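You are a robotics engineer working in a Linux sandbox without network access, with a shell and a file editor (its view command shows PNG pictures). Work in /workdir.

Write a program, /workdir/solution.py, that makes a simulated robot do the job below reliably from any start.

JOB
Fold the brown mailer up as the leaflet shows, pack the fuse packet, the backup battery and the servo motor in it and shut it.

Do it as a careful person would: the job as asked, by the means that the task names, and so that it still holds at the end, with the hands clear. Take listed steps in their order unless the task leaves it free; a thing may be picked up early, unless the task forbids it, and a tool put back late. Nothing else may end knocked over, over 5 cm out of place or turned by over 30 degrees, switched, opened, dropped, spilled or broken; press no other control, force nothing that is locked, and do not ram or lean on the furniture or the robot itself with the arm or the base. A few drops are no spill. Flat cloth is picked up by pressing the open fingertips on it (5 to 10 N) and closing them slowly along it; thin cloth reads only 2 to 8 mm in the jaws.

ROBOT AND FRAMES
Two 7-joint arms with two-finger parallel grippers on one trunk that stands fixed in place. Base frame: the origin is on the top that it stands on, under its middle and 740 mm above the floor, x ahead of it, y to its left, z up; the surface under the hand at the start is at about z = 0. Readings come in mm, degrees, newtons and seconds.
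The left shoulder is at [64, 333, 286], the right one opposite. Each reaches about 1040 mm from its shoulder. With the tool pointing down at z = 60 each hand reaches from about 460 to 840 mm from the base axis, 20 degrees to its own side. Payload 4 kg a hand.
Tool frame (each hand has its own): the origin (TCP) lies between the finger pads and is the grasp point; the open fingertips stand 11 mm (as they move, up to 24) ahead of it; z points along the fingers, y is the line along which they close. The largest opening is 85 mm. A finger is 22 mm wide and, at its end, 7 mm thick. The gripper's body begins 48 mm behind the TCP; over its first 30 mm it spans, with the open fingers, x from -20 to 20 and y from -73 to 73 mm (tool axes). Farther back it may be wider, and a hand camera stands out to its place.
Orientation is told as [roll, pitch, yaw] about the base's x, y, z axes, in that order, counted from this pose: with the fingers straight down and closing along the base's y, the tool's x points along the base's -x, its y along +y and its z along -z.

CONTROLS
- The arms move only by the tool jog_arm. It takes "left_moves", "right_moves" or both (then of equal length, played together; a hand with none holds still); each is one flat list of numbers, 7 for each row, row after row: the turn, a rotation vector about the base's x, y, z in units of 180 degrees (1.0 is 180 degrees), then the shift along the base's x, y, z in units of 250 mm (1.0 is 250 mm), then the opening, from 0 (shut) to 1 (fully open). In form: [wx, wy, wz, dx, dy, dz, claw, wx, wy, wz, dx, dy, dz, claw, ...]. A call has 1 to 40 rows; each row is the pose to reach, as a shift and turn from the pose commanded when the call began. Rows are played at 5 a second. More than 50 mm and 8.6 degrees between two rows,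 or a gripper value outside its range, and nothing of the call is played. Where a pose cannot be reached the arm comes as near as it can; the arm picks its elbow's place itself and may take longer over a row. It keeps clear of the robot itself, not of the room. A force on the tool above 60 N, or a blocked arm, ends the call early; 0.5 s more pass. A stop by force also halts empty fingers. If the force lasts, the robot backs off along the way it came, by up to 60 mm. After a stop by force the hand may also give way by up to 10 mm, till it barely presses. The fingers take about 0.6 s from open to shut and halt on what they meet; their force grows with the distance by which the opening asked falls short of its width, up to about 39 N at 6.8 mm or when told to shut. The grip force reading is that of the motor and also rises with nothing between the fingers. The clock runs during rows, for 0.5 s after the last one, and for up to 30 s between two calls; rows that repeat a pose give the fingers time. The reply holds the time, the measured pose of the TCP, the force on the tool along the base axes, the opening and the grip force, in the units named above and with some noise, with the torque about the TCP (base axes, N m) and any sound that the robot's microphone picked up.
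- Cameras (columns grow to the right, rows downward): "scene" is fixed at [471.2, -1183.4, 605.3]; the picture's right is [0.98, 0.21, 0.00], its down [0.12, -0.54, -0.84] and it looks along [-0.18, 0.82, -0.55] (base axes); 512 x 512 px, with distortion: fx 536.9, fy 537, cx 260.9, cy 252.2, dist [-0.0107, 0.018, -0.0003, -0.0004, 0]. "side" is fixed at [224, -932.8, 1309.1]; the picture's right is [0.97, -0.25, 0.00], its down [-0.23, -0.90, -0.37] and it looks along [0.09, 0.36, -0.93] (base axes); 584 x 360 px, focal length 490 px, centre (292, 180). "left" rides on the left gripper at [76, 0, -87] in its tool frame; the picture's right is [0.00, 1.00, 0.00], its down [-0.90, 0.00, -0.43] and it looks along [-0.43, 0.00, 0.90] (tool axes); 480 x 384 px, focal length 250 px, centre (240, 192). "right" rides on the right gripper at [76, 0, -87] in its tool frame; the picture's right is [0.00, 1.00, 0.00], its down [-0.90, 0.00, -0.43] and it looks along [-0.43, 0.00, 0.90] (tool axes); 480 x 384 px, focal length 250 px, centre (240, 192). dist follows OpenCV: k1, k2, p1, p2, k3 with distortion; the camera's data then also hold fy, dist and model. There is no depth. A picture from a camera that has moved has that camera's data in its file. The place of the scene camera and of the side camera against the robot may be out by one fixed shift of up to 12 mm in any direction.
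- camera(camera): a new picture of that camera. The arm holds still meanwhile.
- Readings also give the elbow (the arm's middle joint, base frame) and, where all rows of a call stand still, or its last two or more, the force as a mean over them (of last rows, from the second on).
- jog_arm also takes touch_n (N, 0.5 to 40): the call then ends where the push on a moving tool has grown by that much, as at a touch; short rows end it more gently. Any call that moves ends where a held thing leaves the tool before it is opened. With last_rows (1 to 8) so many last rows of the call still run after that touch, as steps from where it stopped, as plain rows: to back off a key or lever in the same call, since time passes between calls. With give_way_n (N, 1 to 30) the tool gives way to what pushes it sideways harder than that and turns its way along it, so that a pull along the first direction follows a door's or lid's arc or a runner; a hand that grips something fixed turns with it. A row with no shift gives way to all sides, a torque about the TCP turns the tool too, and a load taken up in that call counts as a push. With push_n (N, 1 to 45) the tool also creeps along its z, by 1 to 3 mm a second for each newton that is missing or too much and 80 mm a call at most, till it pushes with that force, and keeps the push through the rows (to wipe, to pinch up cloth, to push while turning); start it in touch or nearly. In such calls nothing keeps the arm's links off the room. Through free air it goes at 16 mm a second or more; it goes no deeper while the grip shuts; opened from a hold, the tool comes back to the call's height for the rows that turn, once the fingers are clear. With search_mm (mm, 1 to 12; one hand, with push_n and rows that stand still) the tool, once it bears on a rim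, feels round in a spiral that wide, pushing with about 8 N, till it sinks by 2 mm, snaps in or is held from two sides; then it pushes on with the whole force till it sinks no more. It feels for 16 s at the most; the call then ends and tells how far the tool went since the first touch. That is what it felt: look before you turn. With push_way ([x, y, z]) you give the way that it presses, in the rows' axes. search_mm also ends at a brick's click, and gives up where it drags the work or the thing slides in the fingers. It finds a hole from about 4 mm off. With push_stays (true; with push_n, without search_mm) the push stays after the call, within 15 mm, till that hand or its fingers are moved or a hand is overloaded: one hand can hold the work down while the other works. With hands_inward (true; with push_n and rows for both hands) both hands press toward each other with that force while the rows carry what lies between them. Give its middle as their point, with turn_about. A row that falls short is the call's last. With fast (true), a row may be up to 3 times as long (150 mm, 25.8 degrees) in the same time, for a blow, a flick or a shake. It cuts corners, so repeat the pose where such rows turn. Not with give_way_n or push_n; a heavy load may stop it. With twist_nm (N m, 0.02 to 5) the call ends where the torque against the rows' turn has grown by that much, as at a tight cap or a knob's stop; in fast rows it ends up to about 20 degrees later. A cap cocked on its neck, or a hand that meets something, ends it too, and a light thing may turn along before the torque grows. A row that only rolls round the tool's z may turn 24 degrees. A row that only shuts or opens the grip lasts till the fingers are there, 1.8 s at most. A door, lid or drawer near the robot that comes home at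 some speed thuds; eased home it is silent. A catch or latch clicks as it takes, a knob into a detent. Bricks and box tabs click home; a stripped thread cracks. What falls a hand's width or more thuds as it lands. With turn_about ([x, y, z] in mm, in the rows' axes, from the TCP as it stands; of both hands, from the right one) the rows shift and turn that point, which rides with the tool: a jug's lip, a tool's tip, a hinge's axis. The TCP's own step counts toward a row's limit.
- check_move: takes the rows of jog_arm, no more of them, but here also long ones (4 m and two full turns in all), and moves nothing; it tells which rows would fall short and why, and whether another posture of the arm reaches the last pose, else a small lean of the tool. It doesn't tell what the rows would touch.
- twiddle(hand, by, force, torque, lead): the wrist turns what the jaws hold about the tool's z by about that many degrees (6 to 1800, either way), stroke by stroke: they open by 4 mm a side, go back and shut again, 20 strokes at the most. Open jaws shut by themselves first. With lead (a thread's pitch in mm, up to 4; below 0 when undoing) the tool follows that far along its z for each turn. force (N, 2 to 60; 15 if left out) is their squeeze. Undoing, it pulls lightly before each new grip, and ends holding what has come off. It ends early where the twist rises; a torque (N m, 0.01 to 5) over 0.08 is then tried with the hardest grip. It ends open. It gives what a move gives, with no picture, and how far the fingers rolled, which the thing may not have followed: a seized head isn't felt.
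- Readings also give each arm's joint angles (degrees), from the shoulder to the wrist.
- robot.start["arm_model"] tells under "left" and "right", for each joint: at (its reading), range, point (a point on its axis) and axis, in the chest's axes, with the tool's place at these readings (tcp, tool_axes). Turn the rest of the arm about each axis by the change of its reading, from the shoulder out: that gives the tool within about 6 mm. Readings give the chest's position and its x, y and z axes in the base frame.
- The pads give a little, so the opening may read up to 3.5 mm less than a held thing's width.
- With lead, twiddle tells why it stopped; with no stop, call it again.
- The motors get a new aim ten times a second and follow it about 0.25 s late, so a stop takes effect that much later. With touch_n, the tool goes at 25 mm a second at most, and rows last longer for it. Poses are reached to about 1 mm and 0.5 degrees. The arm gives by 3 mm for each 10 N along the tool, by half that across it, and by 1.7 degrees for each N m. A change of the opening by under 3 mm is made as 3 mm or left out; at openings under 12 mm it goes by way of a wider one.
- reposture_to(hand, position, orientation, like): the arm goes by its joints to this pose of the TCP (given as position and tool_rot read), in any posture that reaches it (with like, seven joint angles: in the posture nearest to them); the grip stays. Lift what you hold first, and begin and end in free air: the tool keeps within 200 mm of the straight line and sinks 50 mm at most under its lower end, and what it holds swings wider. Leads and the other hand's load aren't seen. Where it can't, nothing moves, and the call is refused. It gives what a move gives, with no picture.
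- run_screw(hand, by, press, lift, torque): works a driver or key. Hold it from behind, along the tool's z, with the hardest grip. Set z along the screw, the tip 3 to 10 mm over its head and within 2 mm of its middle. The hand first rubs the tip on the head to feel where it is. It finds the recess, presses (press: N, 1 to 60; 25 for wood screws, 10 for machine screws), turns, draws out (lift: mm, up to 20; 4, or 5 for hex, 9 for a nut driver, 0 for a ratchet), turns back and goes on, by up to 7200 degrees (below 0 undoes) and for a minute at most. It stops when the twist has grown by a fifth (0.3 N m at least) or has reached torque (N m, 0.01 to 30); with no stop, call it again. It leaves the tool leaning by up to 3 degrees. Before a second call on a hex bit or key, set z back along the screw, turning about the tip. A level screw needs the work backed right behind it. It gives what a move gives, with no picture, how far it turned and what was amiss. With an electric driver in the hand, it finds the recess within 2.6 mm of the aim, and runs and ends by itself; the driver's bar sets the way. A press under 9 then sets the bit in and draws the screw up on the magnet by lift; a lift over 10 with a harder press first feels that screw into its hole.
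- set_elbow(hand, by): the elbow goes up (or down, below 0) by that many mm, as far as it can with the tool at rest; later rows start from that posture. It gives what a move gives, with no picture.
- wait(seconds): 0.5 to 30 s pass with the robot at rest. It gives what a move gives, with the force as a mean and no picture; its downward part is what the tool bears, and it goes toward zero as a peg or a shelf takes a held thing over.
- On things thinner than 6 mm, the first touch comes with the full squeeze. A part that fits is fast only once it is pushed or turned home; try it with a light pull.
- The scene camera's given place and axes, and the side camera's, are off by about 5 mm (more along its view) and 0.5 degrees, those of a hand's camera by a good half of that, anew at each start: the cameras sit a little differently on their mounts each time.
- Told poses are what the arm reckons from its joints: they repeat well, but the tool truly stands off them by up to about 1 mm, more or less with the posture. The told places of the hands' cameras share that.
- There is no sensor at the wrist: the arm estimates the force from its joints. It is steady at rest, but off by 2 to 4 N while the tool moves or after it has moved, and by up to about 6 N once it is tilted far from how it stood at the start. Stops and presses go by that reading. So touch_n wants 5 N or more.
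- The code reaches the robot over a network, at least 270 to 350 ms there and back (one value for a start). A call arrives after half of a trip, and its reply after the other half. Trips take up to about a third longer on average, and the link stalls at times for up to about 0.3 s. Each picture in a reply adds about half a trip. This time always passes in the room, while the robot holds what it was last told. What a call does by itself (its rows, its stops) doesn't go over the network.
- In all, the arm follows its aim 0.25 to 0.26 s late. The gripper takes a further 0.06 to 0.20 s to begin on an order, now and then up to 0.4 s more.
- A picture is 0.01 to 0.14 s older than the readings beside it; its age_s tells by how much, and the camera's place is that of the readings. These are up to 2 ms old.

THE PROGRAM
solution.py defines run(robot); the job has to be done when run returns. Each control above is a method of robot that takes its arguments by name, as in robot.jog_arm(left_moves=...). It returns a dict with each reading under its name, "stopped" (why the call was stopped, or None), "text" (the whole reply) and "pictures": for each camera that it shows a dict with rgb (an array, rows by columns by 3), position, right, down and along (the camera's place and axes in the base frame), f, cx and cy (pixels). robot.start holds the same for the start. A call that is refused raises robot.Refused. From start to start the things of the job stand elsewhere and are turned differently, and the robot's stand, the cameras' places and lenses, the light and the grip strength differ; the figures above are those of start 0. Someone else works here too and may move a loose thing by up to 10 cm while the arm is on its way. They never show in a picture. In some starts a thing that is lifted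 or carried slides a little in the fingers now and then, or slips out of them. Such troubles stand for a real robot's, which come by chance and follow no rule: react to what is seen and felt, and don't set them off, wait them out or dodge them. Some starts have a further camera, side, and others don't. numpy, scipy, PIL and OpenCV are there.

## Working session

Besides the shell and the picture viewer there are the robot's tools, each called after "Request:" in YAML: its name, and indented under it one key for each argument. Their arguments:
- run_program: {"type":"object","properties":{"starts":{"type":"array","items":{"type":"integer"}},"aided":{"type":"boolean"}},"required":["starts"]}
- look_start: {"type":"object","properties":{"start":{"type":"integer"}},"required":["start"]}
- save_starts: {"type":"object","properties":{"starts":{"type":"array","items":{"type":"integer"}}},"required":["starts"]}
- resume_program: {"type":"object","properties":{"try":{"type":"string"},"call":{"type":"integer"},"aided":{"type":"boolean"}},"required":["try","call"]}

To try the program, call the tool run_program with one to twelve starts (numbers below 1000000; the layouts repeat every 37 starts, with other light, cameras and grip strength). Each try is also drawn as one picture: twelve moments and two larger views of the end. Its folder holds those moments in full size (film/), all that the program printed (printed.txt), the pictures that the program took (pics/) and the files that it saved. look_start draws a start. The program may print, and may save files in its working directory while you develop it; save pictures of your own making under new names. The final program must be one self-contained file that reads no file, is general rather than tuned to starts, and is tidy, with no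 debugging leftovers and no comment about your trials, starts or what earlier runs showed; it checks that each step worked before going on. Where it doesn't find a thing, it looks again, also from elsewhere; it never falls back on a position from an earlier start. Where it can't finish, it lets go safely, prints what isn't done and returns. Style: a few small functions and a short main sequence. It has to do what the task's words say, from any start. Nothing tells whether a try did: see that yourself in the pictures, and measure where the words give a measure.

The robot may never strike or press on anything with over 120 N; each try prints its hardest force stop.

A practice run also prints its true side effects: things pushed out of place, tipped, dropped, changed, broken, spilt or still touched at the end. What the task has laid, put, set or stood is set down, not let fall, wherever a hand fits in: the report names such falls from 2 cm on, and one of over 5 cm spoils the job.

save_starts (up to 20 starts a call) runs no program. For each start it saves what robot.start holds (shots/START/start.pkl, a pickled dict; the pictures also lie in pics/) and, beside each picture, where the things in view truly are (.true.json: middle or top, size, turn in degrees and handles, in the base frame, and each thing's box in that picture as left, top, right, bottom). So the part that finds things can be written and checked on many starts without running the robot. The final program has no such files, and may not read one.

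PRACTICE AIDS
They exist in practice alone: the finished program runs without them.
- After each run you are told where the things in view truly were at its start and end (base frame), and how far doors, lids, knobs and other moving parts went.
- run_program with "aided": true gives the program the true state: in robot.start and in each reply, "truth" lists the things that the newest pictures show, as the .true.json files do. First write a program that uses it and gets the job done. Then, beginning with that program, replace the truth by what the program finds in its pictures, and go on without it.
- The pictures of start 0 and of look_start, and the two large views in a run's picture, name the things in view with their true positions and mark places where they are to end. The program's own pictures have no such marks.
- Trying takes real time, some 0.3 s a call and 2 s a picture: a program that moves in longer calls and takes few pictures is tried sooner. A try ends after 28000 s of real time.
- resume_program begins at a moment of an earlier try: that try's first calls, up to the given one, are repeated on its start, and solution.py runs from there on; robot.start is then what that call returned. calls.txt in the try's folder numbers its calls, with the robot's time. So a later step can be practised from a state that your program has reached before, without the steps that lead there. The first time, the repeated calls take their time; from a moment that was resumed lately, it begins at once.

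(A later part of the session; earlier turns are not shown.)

Request:
run_program:
  starts: [85,86,87,89,90,91,92,93,94,95,96,97]

```text
start 85: the program ran to its end; ended at 781 s after 333 calls; force stops 2, the hardest at 60 N; side effects: none; picture: runs/093_start85/film.png
truly, at the start (base frame, mm): brown mailer middle [296.0, -397.0, 2.0], turned -71.0 degrees; fuse packet middle [491.0, -528.0, 9.0], turned 133.0 degrees; brown mailer inside top [300.0, -395.0, 3.0], turned -71.0 degrees; backup battery middle [599.0, -528.0, 9.0], turned 61.0 degrees; servo motor middle [491.0, -674.0, 9.0], turned -51.0 degrees; brown mailer right back ear middle [419.0, -481.0, 2.0], turned to 0.0 degrees (shut 90.0, open 0.0); brown mailer right lid wing middle [500.0, -442.0, 2.0], turned to 0.0 degrees (shut 90.0, open 0.0); brown mailer right inner wall middle [362.0, -584.0, 2.0], turned to 0.0 degrees (shut 90.0, open 0.0); brown mailer right wall top middle [351.0, -552.0, 2.0], turned to 0.0 degrees (shut 90.0, open 0.0); brown mailer right outer wall middle [339.0, -519.0, 2.0], turned to -0.0 degrees (shut 90.0, open 0.0); leaflet middle [564.0, -120.0, 133.0], turned -41.0 degrees; brown mailer back wall middle [380.0, -367.0, 2.0], turned to -0.0 degrees (shut 90.0, open 0.0); brown mailer lid middle [463.0, -338.0, 2.0], turned to -0.0 degrees (shut 90.0, open 0.0); brown mailer right front ear middle [254.0, -539.0, 2.0], turned to -0.0 degrees (shut 90.0, open 0.0); brown mailer tuck flap middle [542.0, -310.0, 2.0], turned to -0.0 degrees (shut 90.0, open 0.0); brown mailer left lid wing middle [426.0, -234.0, 2.0], turned to 0.0 degrees (shut 90.0, open 0.0)
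truly, at the end (base frame, mm): brown mailer middle [411.0, -305.0, 2.0], turned -50.0 degrees; fuse packet middle [373.0, -263.0, 12.0], turned 41.0 degrees; brown mailer inside top [414.0, -302.0, 3.0], turned -50.0 degrees; backup battery middle [445.0, -342.0, 12.0], turned 41.0 degrees; servo motor middle [416.0, -301.0, 12.0], turned -140.0 degrees; pink cloth middle [181.0, -59.0, 17.0], its own corners [[122.0, -114.0, 1.0], [200.0, -96.0, 1.0], [264.0, 38.0, 1.0], [152.0, 24.0, 6.0]], 26% lying open; brown mailer right wall top middle [473.0, -377.0, 65.0], turned to 86.0 degrees (shut 90.0, open 0.0); brown mailer right front ear middle [448.0, -398.0, 32.0], turned to 89.5 degrees (shut 90.0, open 0.0); brown mailer right lid wing middle [467.0, -369.0, 39.0], turned to 94.7 degrees (shut 90.0, open 0.0); brown mailer lid middle [411.0, -305.0, 62.0], turned to 91.2 degrees (shut 90.0, open 0.0); brown mailer right outer wall middle [475.0, -380.0, 33.0], turned to 89.6 degrees (shut 90.0, open 0.0); brown mailer right inner wall middle [470.0, -375.0, 34.0], turned to 93.3 degrees (shut 90.0, open 0.0); brown mailer front wall middle [367.0, -342.0, 33.0], turned to 89.2 degrees (shut 90.0, open 0.0); brown mailer tuck flap middle [369.0, -340.0, 32.0], turned to 88.4 degrees (shut 90.0, open 0.0); brown mailer left wall top middle [349.0, -232.0, 64.0], turned to 91.0 degrees (shut 90.0, open 0.0); brown mailer right back ear middle [496.0, -357.0, 31.0], turned to 89.5 degrees (shut 90.0, open 0.0)
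truly, parts that move: brown mailer right back ear turns from 90 (shut) to 0 (open) degrees: 0 at the start, -33.2 to 146 on the way, 89.5 at the end; brown mailer right lid wing turns from 90 (shut) to 0 (open) degrees: 0 at the start, -0.5 to 170 on the way, 94.7 at the end; brown mailer right inner wall turns from 90 (shut) to 0 (open) degrees: 0 at the start, 0 to 125.1 on the way, 93.3 at the end; brown mailer right wall top turns from 90 (shut) to 0 (open) degrees: 0 at the start, -1.7 to 88 on the way, 86 at the end; brown mailer right outer wall turns from 90 (shut) to 0 (open) degrees: -0 at the start, -0 to 90.5 on the way, 89.6 at the end; brown mailer back wall turns from 90 (shut) to 0 (open) degrees: -0 at the start, -0 to 149.5 on the way, 91.2 at the end; brown mailer lid turns from 90 (shut) to 0 (open) degrees: -0 at the start, -11.5 to 91.2 on the way, 91.2 at the end; brown mailer right front ear turns from 90 (shut) to 0 (open) degrees: -0 at the start, -7.4 to 152.5 on the way, 89.5 at the end

start 86: the program ran to its end; ended at 877 s after 357 calls; force stops 1, the hardest at 60 N; side effects: none; picture: runs/093_start86/film.png
truly, at the start (base frame, mm): brown mailer middle [271.0, -450.0, 2.0], turned -71.0 degrees; fuse packet middle [633.0, -412.0, 9.0], turned 100.0 degrees; brown mailer inside top [275.0, -449.0, 3.0], turned -71.0 degrees; backup battery middle [510.0, -593.0, 9.0], turned -163.0 degrees; servo motor middle [536.0, -507.0, 9.0], turned -83.0 degrees; leaflet middle [519.0, -95.0, 133.0], turned -38.0 degrees; brown mailer right back ear middle [393.0, -536.0, 2.0], turned to 0.0 degrees (shut 90.0, open 0.0); brown mailer right lid wing middle [474.0, -498.0, 2.0], turned to 0.0 degrees (shut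 90.0, open 0.0); brown mailer back wall middle [355.0, -422.0, 2.0], turned to -0.0 degrees (shut 90.0, open 0.0); brown mailer lid middle [438.0, -394.0, 2.0], turned to -0.0 degrees (shut 90.0, open 0.0); brown mailer right outer wall middle [313.0, -573.0, 2.0], turned to -0.0 degrees (shut 90.0, open 0.0); brown mailer right wall top middle [324.0, -606.0, 2.0], turned to 0.0 degrees (shut 90.0, open 0.0); brown mailer right inner wall middle [335.0, -639.0, 2.0], turned to 0.0 degrees (shut 90.0, open 0.0); brown mailer tuck flap middle [517.0, -367.0, 2.0], turned to -0.0 degrees (shut 90.0, open 0.0); brown mailer right front ear middle [226.0, -593.0, 2.0], turned to -0.0 degrees (shut 90.0, open 0.0); brown mailer left back ear middle [315.0, -308.0, 2.0], turned to 0.0 degrees (shut 90.0, open 0.0)
truly, at the end (base frame, mm): brown mailer middle [420.0, -302.0, 2.0], turned -48.0 degrees; fuse packet middle [382.0, -261.0, 12.0], turned 42.0 degrees; brown mailer inside top [423.0, -299.0, 3.0], turned -48.0 degrees; backup battery middle [454.0, -339.0, 12.0], turned -139.0 degrees; servo motor middle [426.0, -297.0, 12.0], turned -138.0 degrees; pink cloth middle [146.0, -24.0, 17.0], its own corners [[87.0, -79.0, 1.0], [165.0, -61.0, 1.0], [229.0, 74.0, 1.0], [116.0, 59.0, 6.0]], 26% lying open; brown mailer right wall top middle [483.0, -373.0, 65.0], turned to 88.3 degrees (shut 90.0, open 0.0); brown mailer right front ear middle [459.0, -394.0, 32.0], turned to 89.5 degrees (shut 90.0, open 0.0); brown mailer right lid wing middle [477.0, -365.0, 39.0], turned to 94.3 degrees (shut 90.0, open 0.0); brown mailer lid middle [420.0, -302.0, 62.0], turned to 91.1 degrees (shut 90.0, open 0.0); brown mailer front wall middle [376.0, -340.0, 33.0], turned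 to 89.2 degrees (shut 90.0, open 0.0); brown mailer tuck flap middle [379.0, -338.0, 32.0], turned to 88.5 degrees (shut 90.0, open 0.0); brown mailer right outer wall middle [485.0, -376.0, 33.0], turned to 89.6 degrees (shut 90.0, open 0.0); brown mailer right inner wall middle [480.0, -370.0, 34.0], turned to 91.0 degrees (shut 90.0, open 0.0); brown mailer left wall top middle [356.0, -231.0, 64.0], turned to 93.0 degrees (shut 90.0, open 0.0); brown mailer right back ear middle [506.0, -352.0, 31.0], turned to 89.5 degrees (shut 90.0, open 0.0)
truly, parts that move: brown mailer right back ear turns from 90 (shut) to 0 (open) degrees: 0 at the start, -38.9 to 148.2 on the way, 89.5 at the end; brown mailer right lid wing turns from 90 (shut) to 0 (open) degrees: 0 at the start, -0.9 to 171 on the way, 94.3 at the end; brown mailer back wall turns from 90 (shut) to 0 (open) degrees: -0 at the start, -0 to 150.9 on the way, 91.2 at the end; brown mailer lid turns from 90 (shut) to 0 (open) degrees: -0 at the start, -9.1 to 91.2 on the way, 91.1 at the end; brown mailer right outer wall turns from 90 (shut) to 0 (open) degrees: -0 at the start, -0 to 90.4 on the way, 89.6 at the end; brown mailer right wall top turns from 90 (shut) to 0 (open) degrees: 0 at the start, -1 to 90.1 on the way, 88.3 at the end; brown mailer right inner wall turns from 90 (shut) to 0 (open) degrees: 0 at the start, 0 to 127.3 on the way, 91 at the end; brown mailer tuck flap turns from 90 (shut) to 0 (open) degrees: -0 at the start, -0 to 126 on the way, 88.5 at the end

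start 87: the program ran to its end; ended at 763 s after 318 calls; force stops 0; side effects: none; picture: runs/093_start87/film.png
truly, at the start (base frame, mm): brown mailer middle [239.0, -376.0, 2.0], turned -50.0 degrees; fuse packet middle [544.0, -521.0, 9.0], turned 40.0 degrees; brown mailer inside top [242.0, -373.0, 3.0], turned -50.0 degrees; backup battery middle [430.0, -678.0, 9.0], turned -41.0 degrees; servo motor middle [476.0, -577.0, 9.0], turned -93.0 degrees; leaflet middle [580.0, -153.0, 133.0], turned -45.0 degrees; brown mailer right inner wall middle [367.0, -529.0, 2.0], turned to 0.0 degrees (shut 90.0, open 0.0); brown mailer right wall top middle [345.0, -502.0, 2.0], turned to 0.0 degrees (shut 90.0, open 0.0); brown mailer right back ear middle [383.0, -412.0, 2.0], turned to 0.0 degrees (shut 90.0, open 0.0); brown mailer right outer wall middle [322.0, -476.0, 2.0], turned to -0.0 degrees (shut 90.0, open 0.0); brown mailer tuck flap middle [438.0, -209.0, 2.0], turned to -0.0 degrees (shut 90.0, open 0.0); brown mailer right lid wing middle [445.0, -347.0, 2.0], turned to 0.0 degrees (shut 90.0, open 0.0); brown mailer right front ear middle [249.0, -524.0, 2.0], turned to -0.0 degrees (shut 90.0, open 0.0); brown mailer left lid wing middle [304.0, -178.0, 2.0], turned to 0.0 degrees (shut 90.0, open 0.0); brown mailer back wall middle [307.0, -319.0, 2.0], turned to -0.0 degrees (shut 90.0, open 0.0); brown mailer lid middle [374.0, -263.0, 2.0], turned to -0.0 degrees (shut 90.0, open 0.0)
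truly, at the end (base frame, mm): brown mailer middle [415.0, -304.0, 2.0], turned -49.0 degrees; fuse packet middle [377.0, -263.0, 12.0], turned 42.0 degrees; brown mailer inside top [418.0, -301.0, 3.0], turned -49.0 degrees; backup battery middle [451.0, -342.0, 12.0], turned -139.0 degrees; servo motor middle [423.0, -298.0, 12.0], turned -139.0 degrees; pink cloth middle [146.0, -24.0, 17.0], its own corners [[87.0, -79.0, 1.0], [165.0, -61.0, 1.0], [229.0, 74.0, 1.0], [116.0, 59.0, 6.0]], 26% lying open; brown mailer right wall top middle [478.0, -375.0, 65.0], turned to 86.6 degrees (shut 90.0, open 0.0); brown mailer right front ear middle [454.0, -397.0, 32.0], turned to 89.5 degrees (shut 90.0, open 0.0); brown mailer right lid wing middle [472.0, -368.0, 39.0], turned to 93.4 degrees (shut 90.0, open 0.0); brown mailer lid middle [415.0, -304.0, 62.0], turned to 91.1 degrees (shut 90.0, open 0.0); brown mailer front wall middle [371.0, -343.0, 33.0], turned to 89.2 degrees (shut 90.0, open 0.0); brown mailer right inner wall middle [475.0, -373.0, 34.0], turned to 92.7 degrees (shut 90.0, open 0.0); brown mailer right outer wall middle [480.0, -378.0, 33.0], turned to 89.6 degrees (shut 90.0, open 0.0); brown mailer tuck flap middle [374.0, -341.0, 32.0], turned to 88.4 degrees (shut 90.0, open 0.0); brown mailer left wall top middle [352.0, -233.0, 64.0], turned to 91.6 degrees (shut 90.0, open 0.0); brown mailer right back ear middle [501.0, -355.0, 31.0], turned to 89.5 degrees (shut 90.0, open 0.0)
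truly, parts that move: brown mailer right inner wall turns from 90 (shut) to 0 (open) degrees: 0 at the start, 0 to 126.1 on the way, 92.7 at the end; brown mailer right wall top turns from 90 (shut) to 0 (open) degrees: 0 at the start, -0.4 to 89.2 on the way, 86.6 at the end; brown mailer right back ear turns from 90 (shut) to 0 (open) degrees: 0 at the start, -33.5 to 146.6 on the way, 89.5 at the end; brown mailer right outer wall turns from 90 (shut) to 0 (open) degrees: -0 at the start, -0.1 to 90.4 on the way, 89.6 at the end; brown mailer tuck flap turns from 90 (shut) to 0 (open) degrees: -0 at the start, -0 to 126.9 on the way, 88.4 at the end; brown mailer right lid wing turns from 90 (shut) to 0 (open) degrees: 0 at the start, -0.3 to 168.9 on the way, 93.4 at the end; brown mailer right front ear turns from 90 (shut) to 0 (open) degrees: -0 at the start, -15.6 to 152.1 on the way, 89.5 at the end; brown mailer left lid wing turns from 90 (shut) to 0 (open) degrees: 0 at the start, -16.5 to 168.3 on the way, 95.7 at the end

start 89: the program ran to its end; ended at 740 s after 305 calls; force stops 0; side effects: none; picture: runs/093_start89/film.png
truly, at the start (base frame, mm): brown mailer middle [276.0, -401.0, 2.0], turned -35.0 degrees; fuse packet middle [561.0, -392.0, 9.0], turned 49.0 degrees; brown mailer inside top [278.0, -398.0, 3.0], turned -35.0 degrees; backup battery middle [567.0, -521.0, 9.0], turned -160.0 degrees; servo motor middle [456.0, -636.0, 9.0], turned 7.0 degrees; brown mailer right inner wall middle [440.0, -515.0, 2.0], turned to 0.0 degrees (shut 90.0, open 0.0); brown mailer right wall top middle [412.0, -495.0, 2.0], turned to 0.0 degrees (shut 90.0, open 0.0); brown mailer right outer wall middle [383.0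, -476.0, 2.0], turned to -0.0 degrees (shut 90.0, open 0.0); brown mailer right front ear middle [325.0, -542.0, 2.0], turned to -0.0 degrees (shut 90.0, open 0.0); brown mailer right back ear middle [425.0, -398.0, 2.0], turned to 0.0 degrees (shut 90.0, open 0.0); brown mailer front wall middle [226.0, -474.0, 2.0], turned to 0.0 degrees (shut 90.0, open 0.0); brown mailer right lid wing middle [468.0, -319.0, 2.0], turned to 0.0 degrees (shut 90.0, open 0.0); brown mailer back wall middle [327.0, -328.0, 2.0], turned to -0.0 degrees (shut 90.0, open 0.0); brown mailer tuck flap middle [425.0, -188.0, 2.0], turned to -0.0 degrees (shut 90.0, open 0.0); brown mailer left lid wing middle [286.0, -193.0, 2.0], turned to 0.0 degrees (shut 90.0, open 0.0); leaflet middle [630.0, -192.0, 133.0], turned -47.0 degrees
truly, at the end (base frame, mm): brown mailer middle [418.0, -304.0, 2.0], turned -50.0 degrees; fuse packet middle [382.0, -262.0, 12.0], turned 40.0 degrees; backup battery middle [451.0, -344.0, 12.0], turned -140.0 degrees; servo motor middle [408.0, -308.0, 12.0], turned 40.0 degrees; pink cloth middle [146.0, -24.0, 17.0], its own corners [[87.0, -79.0, 1.0], [165.0, -61.0, 1.0], [229.0, 74.0, 1.0], [116.0, 59.0, 6.0]], 26% lying open; brown mailer right wall top middle [480.0, -376.0, 65.0], turned to 83.3 degrees (shut 90.0, open 0.0); brown mailer right front ear middle [455.0, -397.0, 32.0], turned to 89.5 degrees (shut 90.0, open 0.0); brown mailer right lid wing middle [474.0, -368.0, 39.0], turned to 94.9 degrees (shut 90.0, open 0.0); brown mailer lid middle [419.0, -304.0, 62.0], turned to 91.1 degrees (shut 90.0, open 0.0); brown mailer front wall middle [374.0, -341.0, 33.0], turned to 89.2 degrees (shut 90.0, open 0.0); brown mailer right inner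 wall middle [478.0, -374.0, 34.0], turned to 96.0 degrees (shut 90.0, open 0.0); brown mailer right outer wall middle [482.0, -379.0, 33.0], turned to 89.6 degrees (shut 90.0, open 0.0); brown mailer tuck flap middle [377.0, -340.0, 32.0], turned to 88.4 degrees (shut 90.0, open 0.0); brown mailer left wall top middle [357.0, -231.0, 65.0], turned to 89.4 degrees (shut 90.0, open 0.0); blue cloth middle [-11.0, -152.0, 23.0], its own corners [[-11.0, -145.0, 1.0], [40.0, -192.0, 1.0], [78.0, -187.0, 3.0], [-72.0, -102.0, 16.0]], 18% lying open; brown mailer left outer wall middle [355.0, -229.0, 33.0], turned to 89.6 degrees (shut 90.0, open 0.0)
truly, parts that move: brown mailer right inner wall turns from 90 (shut) to 0 (open) degrees: 0 at the start, 0 to 126.7 on the way, 96 at the end; brown mailer right wall top turns from 90 (shut) to 0 (open) degrees: 0 at the start, -1.9 to 85.6 on the way, 83.3 at the end; brown mailer right outer wall turns from 90 (shut) to 0 (open) degrees: -0 at the start, -0 to 90.5 on the way, 89.6 at the end; brown mailer right front ear turns from 90 (shut) to 0 (open) degrees: -0 at the start, -14.9 to 151.1 on the way, 89.5 at the end; brown mailer right back ear turns from 90 (shut) to 0 (open) degrees: 0 at the start, -30.6 to 149.5 on the way, 89.5 at the end; brown mailer front wall turns from 90 (shut) to 0 (open) degrees: 0 at the start, 0 to 142.1 on the way, 89.2 at the end; brown mailer right lid wing turns from 90 (shut) to 0 (open) degrees: 0 at the start, -0.7 to 171.8 on the way, 94.9 at the end; brown mailer back wall turns from 90 (shut) to 0 (open) degrees: -0 at the start, -0 to 148.8 on the way, 91.2 at the end

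start 90: the program ran to its end; ended at 365 s after 184 calls; force stops 1, the hardest at 60 N; side effects: none; picture: runs/093_start90/film.png
truly, at the start (base frame, mm): brown mailer middle [234.0, -447.0, 2.0], turned -56.0 degrees; fuse packet middle [592.0, -478.0, 9.0], turned 146.0 degrees; brown mailer inside top [237.0, -445.0, 3.0], turned -56.0 degrees; backup battery middle [493.0, -497.0, 9.0], turned -173.0 degrees; servo motor middle [479.0, -639.0, 9.0], turned 164.0 degrees; brown mailer right inner wall middle [346.0, -612.0, 2.0], turned to 0.0 degrees (shut 90.0, open 0.0); brown mailer right wall top middle [327.0, -584.0, 2.0], turned to 0.0 degrees (shut 90.0, open 0.0); leaflet middle [563.0, -122.0, 133.0], turned -41.0 degrees; brown mailer right outer wall middle [307.0, -555.0, 2.0], turned to -0.0 degrees (shut 90.0, open 0.0); brown mailer right back ear middle [374.0, -498.0, 2.0], turned to 0.0 degrees (shut 90.0, open 0.0); brown mailer right front ear middle [229.0, -596.0, 2.0], turned to -0.0 degrees (shut 90.0, open 0.0); brown mailer right lid wing middle [442.0, -439.0, 2.0], turned to 0.0 degrees (shut 90.0, open 0.0); pink cloth middle [146.0, -24.0, 17.0], its own corners [[87.0, -79.0, 1.0], [165.0, -61.0, 1.0], [229.0, 74.0, 1.0], [116.0, 59.0, 6.0]], 26% lying open; brown mailer left lid wing middle [319.0, -257.0, 2.0], turned to 0.0 degrees (shut 90.0, open 0.0); brown mailer back wall middle [308.0, -397.0, 2.0], turned to -0.0 degrees (shut 90.0, open 0.0); brown mailer front wall middle [161.0, -497.0, 2.0], turned to 0.0 degrees (shut 90.0, open 0.0)
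truly, at the end (base frame, mm): brown mailer middle [267.0, -458.0, 2.0], turned -48.0 degrees; fuse packet middle [619.0, -512.0, 9.0], turned 45.0 degrees; brown mailer inside top [270.0, -455.0, 3.0], turned -48.0 degrees; backup battery middle [563.0, -569.0, 9.0], turned -135.0 degrees; servo motor middle [474.0, -654.0, 9.0], turned 45.0 degrees; pink cloth middle [146.0, -24.0, 17.0], its own corners [[87.0, -79.0, 1.0], [165.0, -61.0, 1.0], [229.0, 74.0, 1.0], [116.0, 59.0, 6.0]], 26% lying open; brown mailer right front ear middle [292.0, -598.0, 26.0], turned to 0.0 degrees (shut 90.0, open 0.0); brown mailer right back ear middle [413.0, -488.0, 2.0], turned to 0.3 degrees (shut 90.0, open 0.0); brown mailer right outer wall middle [354.0, -554.0, 2.0], turned to 0.1 degrees (shut 90.0, open 0.0); brown mailer right wall top middle [378.0, -580.0, 2.0], turned to -0.0 degrees (shut 90.0, open 0.0); brown mailer right inner wall middle [401.0, -605.0, 2.0], turned to -0.0 degrees (shut 90.0, open 0.0); brown mailer front wall middle [210.0, -509.0, 27.0], turned to 53.8 degrees (shut 90.0, open 0.0); brown mailer back wall middle [332.0, -398.0, 2.0], turned to 0.0 degrees (shut 90.0, open 0.0); brown mailer right lid wing middle [472.0, -420.0, 2.0], turned to 0.2 degrees (shut 90.0, open 0.0); blue cloth middle [-11.0, -152.0, 23.0], its own corners [[-11.0, -145.0, 1.0], [40.0, -192.0, 1.0], [78.0, -187.0, 3.0], [-72.0, -102.0, 16.0]], 18% lying open; brown mailer lid middle [397.0, -339.0, 2.0], turned to -0.0 degrees (shut 90.0, open 0.0)
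truly, parts that move: brown mailer right inner wall turns from 90 (shut) to 0 (open) degrees: 0 at the start, 0 to 0 on the way, -0 at the end; brown mailer right wall top turns from 90 (shut) to 0 (open) degrees: 0 at the start, 0 to 0 on the way, -0 at the end; brown mailer right outer wall turns from 90 (shut) to 0 (open) degrees: -0 at the start, -0 to 0.1 on the way, 0.1 at the end; brown mailer right back ear turns from 90 (shut) to 0 (open) degrees: 0 at the start, 0 to 0.3 on the way, 0.3 at the end; brown mailer right front ear turns from 90 (shut) to 0 (open) degrees: -0 at the start, -0 to -0 on the way, 0 at the end; brown mailer right lid wing turns from 90 (shut) to 0 (open) degrees: 0 at the start, 0 to 0.2 on the way, 0.2 at the end; brown mailer left lid wing turns from 90 (shut) to 0 (open) degrees: 0 at the start, 0 to 0.2 on the way, 0.2 at the end; brown mailer back wall turns from 90 (shut) to 0 (open) degrees: -0 at the start, -0 to 0.1 on the way, 0 at the end
Not done: raising the front wall, and what follows (the fingers missed the edge)

start 91: the program ran to its end; ended at 713 s after 285 calls; force stops 0; side effects: none; picture: runs/093_start91/film.png
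truly, at the start (base frame, mm): brown mailer middle [399.0, -441.0, 2.0], turned 44.0 degrees; fuse packet middle [547.0, -599.0, 9.0], turned -3.0 degrees; brown mailer inside top [396.0, -438.0, 3.0], turned 44.0 degrees; backup battery middle [648.0, -528.0, 9.0], turned 83.0 degrees; servo motor middle [577.0, -487.0, 9.0], turned 109.0 degrees; brown mailer left front ear middle [374.0, -588.0, 2.0], turned to -0.0 degrees (shut 90.0, open 0.0); brown mailer front wall middle [461.0, -504.0, 2.0], turned to 0.0 degrees (shut 90.0, open 0.0); brown mailer left outer wall middle [306.0, -532.0, 2.0], turned to -0.0 degrees (shut 90.0, open 0.0); brown mailer left wall top middle [281.0, -556.0, 2.0], turned to -0.0 degrees (shut 90.0, open 0.0); brown mailer left inner wall middle [257.0, -580.0, 2.0], turned to -0.0 degrees (shut 90.0, open 0.0); leaflet middle [547.0, -81.0, 133.0], turned -44.0 degrees; brown mailer left back ear middle [252.0, -463.0, 2.0], turned to 0.0 degrees (shut 90.0, open 0.0); brown mailer right front ear middle [546.0, -419.0, 2.0], turned to -0.0 degrees (shut 90.0, open 0.0); brown mailer back wall middle [337.0, -377.0, 2.0], turned to -0.0 degrees (shut 90.0, open 0.0); brown mailer right outer wall middle [492.0, -350.0, 2.0], turned to -0.0 degrees (shut 90.0, open 0.0); brown mailer right lid wing middle [354.0, -237.0, 2.0], turned to 0.0 degrees (shut 90.0, open 0.0)
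truly, at the end (base frame, mm): brown mailer middle [414.0, -299.0, 2.0], turned -50.0 degrees; fuse packet middle [379.0, -257.0, 12.0], turned 40.0 degrees; brown mailer inside top [417.0, -296.0, 3.0], turned -50.0 degrees; backup battery middle [448.0, -336.0, 12.0], turned 40.0 degrees; servo motor middle [404.0, -303.0, 12.0], turned 39.0 degrees; pink cloth middle [146.0, -24.0, 17.0], its own corners [[87.0, -79.0, 1.0], [165.0, -61.0, 1.0], [229.0, 74.0, 1.0], [116.0, 59.0, 6.0]], 26% lying open; brown mailer right wall top middle [475.0, -372.0, 65.0], turned to 88.0 degrees (shut 90.0, open 0.0); brown mailer right front ear middle [450.0, -392.0, 32.0], turned to 89.5 degrees (shut 90.0, open 0.0); brown mailer right lid wing middle [470.0, -364.0, 39.0], turned to 92.6 degrees (shut 90.0, open 0.0); brown mailer right outer wall middle [477.0, -374.0, 33.0], turned to 89.6 degrees (shut 90.0, open 0.0); brown mailer lid middle [414.0, -299.0, 62.0], turned to 91.1 degrees (shut 90.0, open 0.0); brown mailer right inner wall middle [473.0, -369.0, 34.0], turned to 91.3 degrees (shut 90.0, open 0.0); brown mailer front wall middle [370.0, -336.0, 33.0], turned to 89.2 degrees (shut 90.0, open 0.0); brown mailer tuck flap middle [372.0, -334.0, 32.0], turned to 88.5 degrees (shut 90.0, open 0.0); brown mailer left wall top middle [353.0, -226.0, 65.0], turned to 84.7 degrees (shut 90.0, open 0.0); brown mailer right back ear middle [499.0, -352.0, 31.0], turned to 89.5 degrees (shut 90.0, open 0.0)
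truly, parts that move: brown mailer left front ear turns from 90 (shut) to 0 (open) degrees: -0 at the start, -30 to 149.2 on the way, 90 at the end; brown mailer front wall turns from 90 (shut) to 0 (open) degrees: 0 at the start, 0 to 147.6 on the way, 89.2 at the end; brown mailer left outer wall turns from 90 (shut) to 0 (open) degrees: -0 at the start, -0.1 to 90.5 on the way, 90.4 at the end; brown mailer left wall top turns from 90 (shut) to 0 (open) degrees: -0 at the start, -0.1 to 87 on the way, 84.7 at the end; brown mailer left inner wall turns from 90 (shut) to 0 (open) degrees: -0 at the start, -0.1 to 137.5 on the way, 94.5 at the end; brown mailer left back ear turns from 90 (shut) to 0 (open) degrees: 0 at the start, -33.6 to 142.8 on the way, 90 at the end; brown mailer right front ear turns from 90 (shut) to 0 (open) degrees: -0 at the start, -30 to 154.1 on the way, 89.5 at the end; brown mailer back wall turns from 90 (shut) to 0 (open) degrees: -0 at the start, -0 to 149.6 on the way, 91.2 at the end

start 92: the program ran to its end; ended at 793 s after 317 calls; force stops 0; side effects: none; picture: runs/093_start92/film.png
truly, at the start (base frame, mm): brown mailer middle [350.0, -473.0, 2.0], turned -28.0 degrees; fuse packet middle [452.0, -663.0, 9.0], turned 93.0 degrees; brown mailer inside top [352.0, -469.0, 3.0], turned -28.0 degrees; backup battery middle [557.0, -424.0, 9.0], turned -27.0 degrees; servo motor middle [611.0, -486.0, 9.0], turned -3.0 degrees; leaflet middle [527.0, -87.0, 133.0], turned -40.0 degrees; brown mailer tuck flap middle [470.0, -242.0, 2.0], turned to -0.0 degrees (shut 90.0, open 0.0); pink cloth middle [146.0, -24.0, 17.0], its own corners [[87.0, -79.0, 1.0], [165.0, -61.0, 1.0], [229.0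, 74.0, 1.0], [116.0, 59.0, 6.0]], 26% lying open; brown mailer left lid wing middle [334.0, -265.0, 2.0], turned to 0.0 degrees (shut 90.0, open 0.0); brown mailer left front ear middle [203.0, -495.0, 2.0], turned to -0.0 degrees (shut 90.0, open 0.0); brown mailer front wall middle [309.0, -551.0, 2.0], turned to 0.0 degrees (shut 90.0, open 0.0); brown mailer lid middle [432.0, -316.0, 2.0], turned to -0.0 degrees (shut 90.0, open 0.0); brown mailer left outer wall middle [235.0, -413.0, 2.0], turned to -0.0 degrees (shut 90.0, open 0.0); brown mailer right front ear middle [416.0, -606.0, 2.0], turned to -0.0 degrees (shut 90.0, open 0.0); brown mailer left back ear middle [284.0, -339.0, 2.0], turned to 0.0 degrees (shut 90.0, open 0.0); brown mailer left wall top middle [204.0, -396.0, 2.0], turned to 0.0 degrees (shut 90.0, open 0.0)
truly, at the end (base frame, mm): brown mailer middle [419.0, -298.0, 2.0], turned -50.0 degrees; fuse packet middle [384.0, -257.0, 12.0], turned 40.0 degrees; brown mailer inside top [422.0, -295.0, 3.0], turned -50.0 degrees; backup battery middle [453.0, -337.0, 12.0], turned -139.0 degrees; servo motor middle [410.0, -302.0, 12.0], turned 40.0 degrees; pink cloth middle [146.0, -24.0, 17.0], its own corners [[87.0, -79.0, 1.0], [165.0, -61.0, 1.0], [229.0, 74.0, 1.0], [116.0, 59.0, 6.0]], 26% lying open; brown mailer right wall top middle [480.0, -370.0, 65.0], turned to 89.0 degrees (shut 90.0, open 0.0); brown mailer right front ear middle [456.0, -391.0, 32.0], turned to 89.5 degrees (shut 90.0, open 0.0); brown mailer right lid wing middle [474.0, -361.0, 39.0], turned to 96.5 degrees (shut 90.0, open 0.0); brown mailer lid middle [419.0, -297.0, 62.0], turned to 91.2 degrees (shut 90.0, open 0.0); brown mailer front wall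 middle [374.0, -335.0, 33.0], turned to 89.2 degrees (shut 90.0, open 0.0); brown mailer right outer wall middle [483.0, -373.0, 33.0], turned to 89.6 degrees (shut 90.0, open 0.0); brown mailer right inner wall middle [478.0, -367.0, 34.0], turned to 90.3 degrees (shut 90.0, open 0.0); brown mailer tuck flap middle [377.0, -333.0, 32.0], turned to 88.4 degrees (shut 90.0, open 0.0); brown mailer left wall top middle [357.0, -225.0, 64.0], turned to 91.3 degrees (shut 90.0, open 0.0); brown mailer right back ear middle [504.0, -350.0, 31.0], turned to 89.5 degrees (shut 90.0, open 0.0)
truly, parts that move: brown mailer tuck flap turns from 90 (shut) to 0 (open) degrees: -0 at the start, -0 to 115.7 on the way, 88.4 at the end; brown mailer left lid wing turns from 90 (shut) to 0 (open) degrees: 0 at the start, -9.9 to 171.4 on the way, 97.8 at the end; brown mailer left front ear turns from 90 (shut) to 0 (open) degrees: -0 at the start, -12.6 to 149.1 on the way, 89.7 at the end; brown mailer front wall turns from 90 (shut) to 0 (open) degrees: 0 at the start, 0 to 146.5 on the way, 89.2 at the end; brown mailer lid turns from 90 (shut) to 0 (open) degrees: -0 at the start, -12.9 to 91.2 on the way, 91.2 at the end; brown mailer left outer wall turns from 90 (shut) to 0 (open) degrees: -0 at the start, -0.1 to 90.5 on the way, 90.1 at the end; brown mailer right front ear turns from 90 (shut) to 0 (open) degrees: -0 at the start, -27.9 to 153.1 on the way, 89.5 at the end; brown mailer left back ear turns from 90 (shut) to 0 (open) degrees: 0 at the start, -32.7 to 146.1 on the way, 89.7 at the end

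start 93: the program ran to its end; ended at 743 s after 310 calls; force stops 0; side effects: none; picture: runs/093_start93/film.png
truly, at the start (base frame, mm): brown mailer middle [269.0, -439.0, 2.0], turned -44.0 degrees; fuse packet middle [596.0, -482.0, 9.0], turned 109.0 degrees; brown mailer inside top [272.0, -436.0, 3.0], turned -44.0 degrees; backup battery middle [511.0, -542.0, 9.0], turned 35.0 degrees; servo motor middle [331.0, -639.0, 9.0], turned 78.0 degrees; brown mailer right inner wall middle [412.0, -578.0, 2.0], turned to 0.0 degrees (shut 90.0, open 0.0); brown mailer right wall top middle [387.0, -554.0, 2.0], turned to 0.0 degrees (shut 90.0, open 0.0); brown mailer right outer wall middle [362.0, -530.0, 2.0], turned to -0.0 degrees (shut 90.0, open 0.0); brown mailer right back ear middle [417.0, -460.0, 2.0], turned to 0.0 degrees (shut 90.0, open 0.0); brown mailer right front ear middle [294.0, -586.0, 2.0], turned to -0.0 degrees (shut 90.0, open 0.0); leaflet middle [586.0, -120.0, 133.0], turned -45.0 degrees; brown mailer right lid wing middle [472.0, -389.0, 2.0], turned to 0.0 degrees (shut 90.0, open 0.0); pink cloth middle [146.0, -24.0, 17.0], its own corners [[87.0, -79.0, 1.0], [165.0, -61.0, 1.0], [229.0, 74.0, 1.0], [116.0, 59.0, 6.0]], 26% lying open; brown mailer back wall middle [332.0, -375.0, 2.0], turned to -0.0 degrees (shut 90.0, open 0.0); brown mailer front wall middle [207.0, -502.0, 2.0], turned to 0.0 degrees (shut 90.0, open 0.0); brown mailer left lid wing middle [314.0, -235.0, 2.0], turned to 0.0 degrees (shut 90.0, open 0.0)
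truly, at the end (base frame, mm): brown mailer middle [417.0, -299.0, 2.0], turned -52.0 degrees; fuse packet middle [383.0, -256.0, 12.0], turned 37.0 degrees; brown mailer inside top [420.0, -296.0, 3.0], turned -52.0 degrees; backup battery middle [449.0, -339.0, 12.0], turned 37.0 degrees; servo motor middle [407.0, -302.0, 12.0], turned 38.0 degrees; pink cloth middle [146.0, -24.0, 17.0], its own corners [[87.0, -79.0, 1.0], [165.0, -61.0, 1.0], [229.0, 74.0, 1.0], [116.0, 59.0, 6.0]], 26% lying open; brown mailer right wall top middle [475.0, -374.0, 65.0], turned to 83.4 degrees (shut 90.0, open 0.0); brown mailer right front ear middle [450.0, -394.0, 32.0], turned to 89.5 degrees (shut 90.0, open 0.0); brown mailer right lid wing middle [470.0, -366.0, 39.0], turned to 93.0 degrees (shut 90.0, open 0.0); brown mailer right inner wall middle [473.0, -371.0, 34.0], turned to 95.9 degrees (shut 90.0, open 0.0); brown mailer right outer wall middle [477.0, -376.0, 33.0], turned to 89.6 degrees (shut 90.0, open 0.0); brown mailer lid middle [417.0, -299.0, 62.0], turned to 91.1 degrees (shut 90.0, open 0.0); brown mailer front wall middle [371.0, -334.0, 33.0], turned to 89.2 degrees (shut 90.0, open 0.0); brown mailer tuck flap middle [373.0, -333.0, 32.0], turned to 88.4 degrees (shut 90.0, open 0.0); brown mailer left wall top middle [358.0, -224.0, 64.0], turned to 91.2 degrees (shut 90.0, open 0.0); brown mailer right back ear middle [500.0, -354.0, 31.0], turned to 89.5 degrees (shut 90.0, open 0.0)
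truly, parts that move: brown mailer right inner wall turns from 90 (shut) to 0 (open) degrees: 0 at the start, 0 to 128.4 on the way, 95.9 at the end; brown mailer right wall top turns from 90 (shut) to 0 (open) degrees: 0 at the start, -0.8 to 85.2 on the way, 83.4 at the end; brown mailer right outer wall turns from 90 (shut) to 0 (open) degrees: -0 at the start, -0 to 90.4 on the way, 89.6 at the end; brown mailer right back ear turns from 90 (shut) to 0 (open) degrees: 0 at the start, -42.3 to 146.8 on the way, 89.5 at the end; brown mailer right front ear turns from 90 (shut) to 0 (open) degrees: -0 at the start, -18.3 to 151.6 on the way, 89.5 at the end; brown mailer right lid wing turns from 90 (shut) to 0 (open) degrees: 0 at the start, -0.6 to 169 on the way, 93 at the end; brown mailer back wall turns from 90 (shut) to 0 (open) degrees: -0 at the start, -0 to 151.8 on the way, 91.2 at the end; brown mailer front wall turns from 90 (shut) to 0 (open) degrees: 0 at the start, 0 to 143 on the way, 89.2 at the end

start 94: the program ran to its end; ended at 763 s after 307 calls; force stops 0; side effects: none; picture: runs/093_start94/film.png
truly, at the start (base frame, mm): brown mailer middle [237.0, -415.0, 2.0], turned -39.0 degrees; fuse packet middle [496.0, -569.0, 9.0], turned 4.0 degrees; brown mailer inside top [240.0, -412.0, 3.0], turned -39.0 degrees; backup battery middle [539.0, -402.0, 9.0], turned 174.0 degrees; servo motor middle [603.0, -542.0, 9.0], turned -77.0 degrees; leaflet middle [564.0, -127.0, 133.0], turned -44.0 degrees; brown mailer tuck flap middle [402.0, -214.0, 2.0], turned to -0.0 degrees (shut 90.0, open 0.0); brown mailer left lid wing middle [264.0, -208.0, 2.0], turned to 0.0 degrees (shut 90.0, open 0.0); brown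 mailer right inner wall middle [391.0, -541.0, 2.0], turned to 0.0 degrees (shut 90.0, open 0.0); brown mailer right wall top middle [364.0, -520.0, 2.0], turned to 0.0 degrees (shut 90.0, open 0.0); pink cloth middle [146.0, -24.0, 17.0], its own corners [[87.0, -79.0, 1.0], [165.0, -61.0, 1.0], [229.0, 74.0, 1.0], [116.0, 59.0, 6.0]], 26% lying open; brown mailer lid middle [349.0, -279.0, 2.0], turned to -0.0 degrees (shut 90.0, open 0.0); brown mailer right outer wall middle [337.0, -498.0, 2.0], turned to -0.0 degrees (shut 90.0, open 0.0); brown mailer right back ear middle [386.0, -424.0, 2.0], turned to 0.0 degrees (shut 90.0, open 0.0); model arm hand middle [820.0, -682.0, 270.0], turned to -0.0 degrees (shut -15.0, open 90.0); brown mailer right lid wing middle [435.0, -348.0, 2.0], turned to 0.0 degrees (shut 90.0, open 0.0)
truly, at the end (base frame, mm): brown mailer middle [415.0, -303.0, 2.0], turned -50.0 degrees; fuse packet middle [380.0, -262.0, 12.0], turned 39.0 degrees; brown mailer inside top [418.0, -301.0, 3.0], turned -50.0 degrees; backup battery middle [448.0, -342.0, 12.0], turned 41.0 degrees; servo motor middle [422.0, -299.0, 12.0], turned -140.0 degrees; pink cloth middle [146.0, -24.0, 17.0], its own corners [[87.0, -79.0, 1.0], [165.0, -61.0, 1.0], [229.0, 74.0, 1.0], [116.0, 59.0, 6.0]], 26% lying open; brown mailer right wall top middle [476.0, -376.0, 65.0], turned to 88.9 degrees (shut 90.0, open 0.0); brown mailer right front ear middle [451.0, -397.0, 32.0], turned to 89.5 degrees (shut 90.0, open 0.0); brown mailer right lid wing middle [471.0, -369.0, 39.0], turned to 93.2 degrees (shut 90.0, open 0.0); brown mailer lid middle [415.0, -303.0, 62.0], turned to 91.1 degrees (shut 90.0, open 0.0); brown mailer right outer wall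 middle [478.0, -379.0, 33.0], turned to 89.6 degrees (shut 90.0, open 0.0); brown mailer right inner wall middle [474.0, -373.0, 34.0], turned to 90.4 degrees (shut 90.0, open 0.0); brown mailer front wall middle [371.0, -341.0, 33.0], turned to 89.2 degrees (shut 90.0, open 0.0); brown mailer tuck flap middle [373.0, -339.0, 32.0], turned to 88.5 degrees (shut 90.0, open 0.0); brown mailer left wall top middle [354.0, -230.0, 65.0], turned to 87.8 degrees (shut 90.0, open 0.0); brown mailer right back ear middle [500.0, -356.0, 31.0], turned to 89.5 degrees (shut 90.0, open 0.0)
truly, parts that move: brown mailer tuck flap turns from 90 (shut) to 0 (open) degrees: -0 at the start, -0 to 127 on the way, 88.5 at the end; brown mailer left lid wing turns from 90 (shut) to 0 (open) degrees: 0 at the start, -15.9 to 168.9 on the way, 96.3 at the end; brown mailer right inner wall turns from 90 (shut) to 0 (open) degrees: 0 at the start, 0 to 129.2 on the way, 90.4 at the end; brown mailer right wall top turns from 90 (shut) to 0 (open) degrees: 0 at the start, -0.1 to 90.8 on the way, 88.9 at the end; brown mailer lid turns from 90 (shut) to 0 (open) degrees: -0 at the start, -9.5 to 91.2 on the way, 91.1 at the end; brown mailer right outer wall turns from 90 (shut) to 0 (open) degrees: -0 at the start, -0.2 to 90.4 on the way, 89.6 at the end; brown mailer right back ear turns from 90 (shut) to 0 (open) degrees: 0 at the start, -41.1 to 147.8 on the way, 89.5 at the end; model arm hand turns from -15 (shut) to 90 (open) degrees: -0 at the start, -0 to -0 on the way, -0 at the end

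start 95: the program ran to its end; ended at 798 s after 327 calls; force stops 0; side effects: none; picture: runs/093_start95/film.png
truly, at the start (base frame, mm): brown mailer middle [245.0, -422.0, 2.0], turned -63.0 degrees; fuse packet middle [485.0, -511.0, 9.0], turned 42.0 degrees; brown mailer inside top [249.0, -420.0, 3.0], turned -63.0 degrees; backup battery middle [632.0, -410.0, 9.0], turned -3.0 degrees; servo motor middle [544.0, -560.0, 9.0], turned -145.0 degrees; leaflet middle [580.0, -127.0, 133.0], turned -47.0 degrees; brown mailer right lid wing middle [453.0, -440.0, 2.0], turned to 0.0 degrees (shut 90.0, open 0.0); brown mailer right back ear middle [378.0, -489.0, 2.0], turned to 0.0 degrees (shut 90.0, open 0.0); brown mailer right wall top middle [320.0, -568.0, 2.0], turned to 0.0 degrees (shut 90.0, open 0.0); brown mailer right outer wall middle [304.0, -537.0, 2.0], turned to -0.0 degrees (shut 90.0, open 0.0); brown mailer lid middle [403.0, -342.0, 2.0], turned to -0.0 degrees (shut 90.0, open 0.0); brown mailer right inner wall middle [336.0, -599.0, 2.0], turned to 0.0 degrees (shut 90.0, open 0.0); brown mailer back wall middle [325.0, -381.0, 2.0], turned to -0.0 degrees (shut 90.0, open 0.0); brown mailer tuck flap middle [477.0, -304.0, 2.0], turned to -0.0 degrees (shut 90.0, open 0.0); brown mailer right front ear middle [222.0, -569.0, 2.0], turned to -0.0 degrees (shut 90.0, open 0.0); brown mailer left lid wing middle [353.0, -243.0, 2.0], turned to 0.0 degrees (shut 90.0, open 0.0)
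truly, at the end (base frame, mm): brown mailer middle [416.0, -306.0, 2.0], turned -48.0 degrees; fuse packet middle [379.0, -265.0, 12.0], turned 42.0 degrees; brown mailer inside top [419.0, -304.0, 3.0], turned -48.0 degrees; backup battery middle [451.0, -344.0, 12.0], turned 43.0 degrees; servo motor middle [422.0, -303.0, 12.0], turned -138.0 degrees; pink cloth middle [146.0, -24.0, 17.0], its own corners [[87.0, -79.0, 1.0], [165.0, -61.0, 1.0], [229.0, 74.0, 1.0], [116.0, 59.0, 6.0]], 26% lying open; brown mailer right wall top middle [479.0, -377.0, 65.0], turned to 86.0 degrees (shut 90.0, open 0.0); brown mailer right front ear middle [455.0, -399.0, 32.0], turned to 89.5 degrees (shut 90.0, open 0.0); brown mailer right lid wing middle [473.0, -369.0, 39.0], turned to 95.9 degrees (shut 90.0, open 0.0); brown mailer lid middle [416.0, -306.0, 62.0], turned to 91.2 degrees (shut 90.0, open 0.0); brown mailer front wall middle [373.0, -345.0, 33.0], turned to 89.2 degrees (shut 90.0, open 0.0); brown mailer right inner wall middle [477.0, -375.0, 34.0], turned to 93.3 degrees (shut 90.0, open 0.0); brown mailer tuck flap middle [375.0, -343.0, 32.0], turned to 88.4 degrees (shut 90.0, open 0.0); brown mailer right outer wall middle [481.0, -380.0, 33.0], turned to 89.6 degrees (shut 90.0, open 0.0); brown mailer left wall top middle [353.0, -235.0, 64.0], turned to 92.0 degrees (shut 90.0, open 0.0); brown mailer right back ear middle [502.0, -357.0, 31.0], turned to 89.5 degrees (shut 90.0, open 0.0)
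truly, parts that move: brown mailer right lid wing turns from 90 (shut) to 0 (open) degrees: 0 at the start, -1 to 172 on the way, 95.9 at the end; brown mailer right back ear turns from 90 (shut) to 0 (open) degrees: 0 at the start, -34.6 to 145.9 on the way, 89.5 at the end; brown mailer right wall top turns from 90 (shut) to 0 (open) degrees: 0 at the start, 0 to 88.2 on the way, 86 at the end; brown mailer right outer wall turns from 90 (shut) to 0 (open) degrees: -0 at the start, -0 to 90.5 on the way, 89.6 at the end; brown mailer lid turns from 90 (shut) to 0 (open) degrees: -0 at the start, -7.7 to 91.2 on the way, 91.2 at the end; brown mailer right inner wall turns from 90 (shut) to 0 (open) degrees: 0 at the start, 0 to 124.3 on the way, 93.3 at the end; brown mailer back wall turns from 90 (shut) to 0 (open) degrees: -0 at the start, -0 to 149.8 on the way, 91.2 at the end; brown mailer tuck flap turns from 90 (shut) to 0 (open) degrees: -0 at the start, -0 to 115.6 on the way, 88.4 at the end

start 96: the program ran to its end; ended at 753 s after 318 calls; force stops 0; side effects: none; picture: runs/093_start96/film.png
truly, at the start (base frame, mm): brown mailer middle [256.0, -378.0, 2.0], turned -34.0 degrees; fuse packet middle [453.0, -586.0, 9.0], turned 127.0 degrees; brown mailer inside top [258.0, -375.0, 3.0], turned -34.0 degrees; backup battery middle [520.0, -461.0, 9.0], turned -109.0 degrees; servo motor middle [411.0, -689.0, 9.0], turned 132.0 degrees; leaflet middle [578.0, -112.0, 133.0], turned -45.0 degrees; brown mailer tuck flap middle [402.0, -163.0, 2.0], turned to -0.0 degrees (shut 90.0, open 0.0); brown mailer right inner wall middle [420.0, -490.0, 2.0], turned to 0.0 degrees (shut 90.0, open 0.0); brown mailer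 right wall top middle [392.0, -471.0, 2.0], turned to 0.0 degrees (shut 90.0, open 0.0); brown mailer right outer wall middle [363.0, -451.0, 2.0], turned to -0.0 degrees (shut 90.0, open 0.0); brown mailer right back ear middle [405.0, -373.0, 2.0], turned to 0.0 degrees (shut 90.0, open 0.0); brown mailer lid middle [355.0, -232.0, 2.0], turned to -0.0 degrees (shut 90.0, open 0.0); brown mailer right front ear middle [306.0, -518.0, 2.0], turned to -0.0 degrees (shut 90.0, open 0.0); brown mailer left lid wing middle [264.0, -170.0, 2.0], turned to 0.0 degrees (shut 90.0, open 0.0); brown mailer right lid wing middle [447.0, -294.0, 2.0], turned to 0.0 degrees (shut 90.0, open 0.0); brown mailer back wall middle [306.0, -304.0, 2.0], turned to -0.0 degrees (shut 90.0, open 0.0)
truly, at the end (base frame, mm): brown mailer middle [415.0, -299.0, 2.0], turned -49.0 degrees; fuse packet middle [378.0, -258.0, 12.0], turned 42.0 degrees; backup battery middle [448.0, -338.0, 12.0], turned -139.0 degrees; servo motor middle [405.0, -303.0, 12.0], turned 42.0 degrees; pink cloth middle [146.0, -24.0, 17.0], its own corners [[87.0, -79.0, 1.0], [165.0, -61.0, 1.0], [229.0, 74.0, 1.0], [116.0, 59.0, 6.0]], 26% lying open; brown mailer right wall top middle [477.0, -371.0, 65.0], turned to 87.2 degrees (shut 90.0, open 0.0); brown mailer right front ear middle [453.0, -392.0, 32.0], turned to 89.5 degrees (shut 90.0, open 0.0); brown mailer right lid wing middle [471.0, -363.0, 39.0], turned to 94.0 degrees (shut 90.0, open 0.0); brown mailer lid middle [415.0, -299.0, 62.0], turned to 91.1 degrees (shut 90.0, open 0.0); brown mailer right outer wall middle [479.0, -373.0, 33.0], turned to 89.6 degrees (shut 90.0, open 0.0); brown mailer right inner wall middle [475.0, -368.0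, 34.0], turned to 92.1 degrees (shut 90.0, open 0.0); brown mailer front wall middle [371.0, -337.0, 33.0], turned to 89.2 degrees (shut 90.0, open 0.0); brown mailer tuck flap middle [373.0, -335.0, 32.0], turned to 88.4 degrees (shut 90.0, open 0.0); brown mailer left wall top middle [352.0, -227.0, 64.0], turned to 92.3 degrees (shut 90.0, open 0.0); blue cloth middle [-11.0, -152.0, 23.0], its own corners [[-11.0, -145.0, 1.0], [40.0, -192.0, 1.0], [78.0, -187.0, 3.0], [-72.0, -102.0, 16.0]], 18% lying open; brown mailer left outer wall middle [350.0, -225.0, 33.0], turned to 89.6 degrees (shut 90.0, open 0.0)
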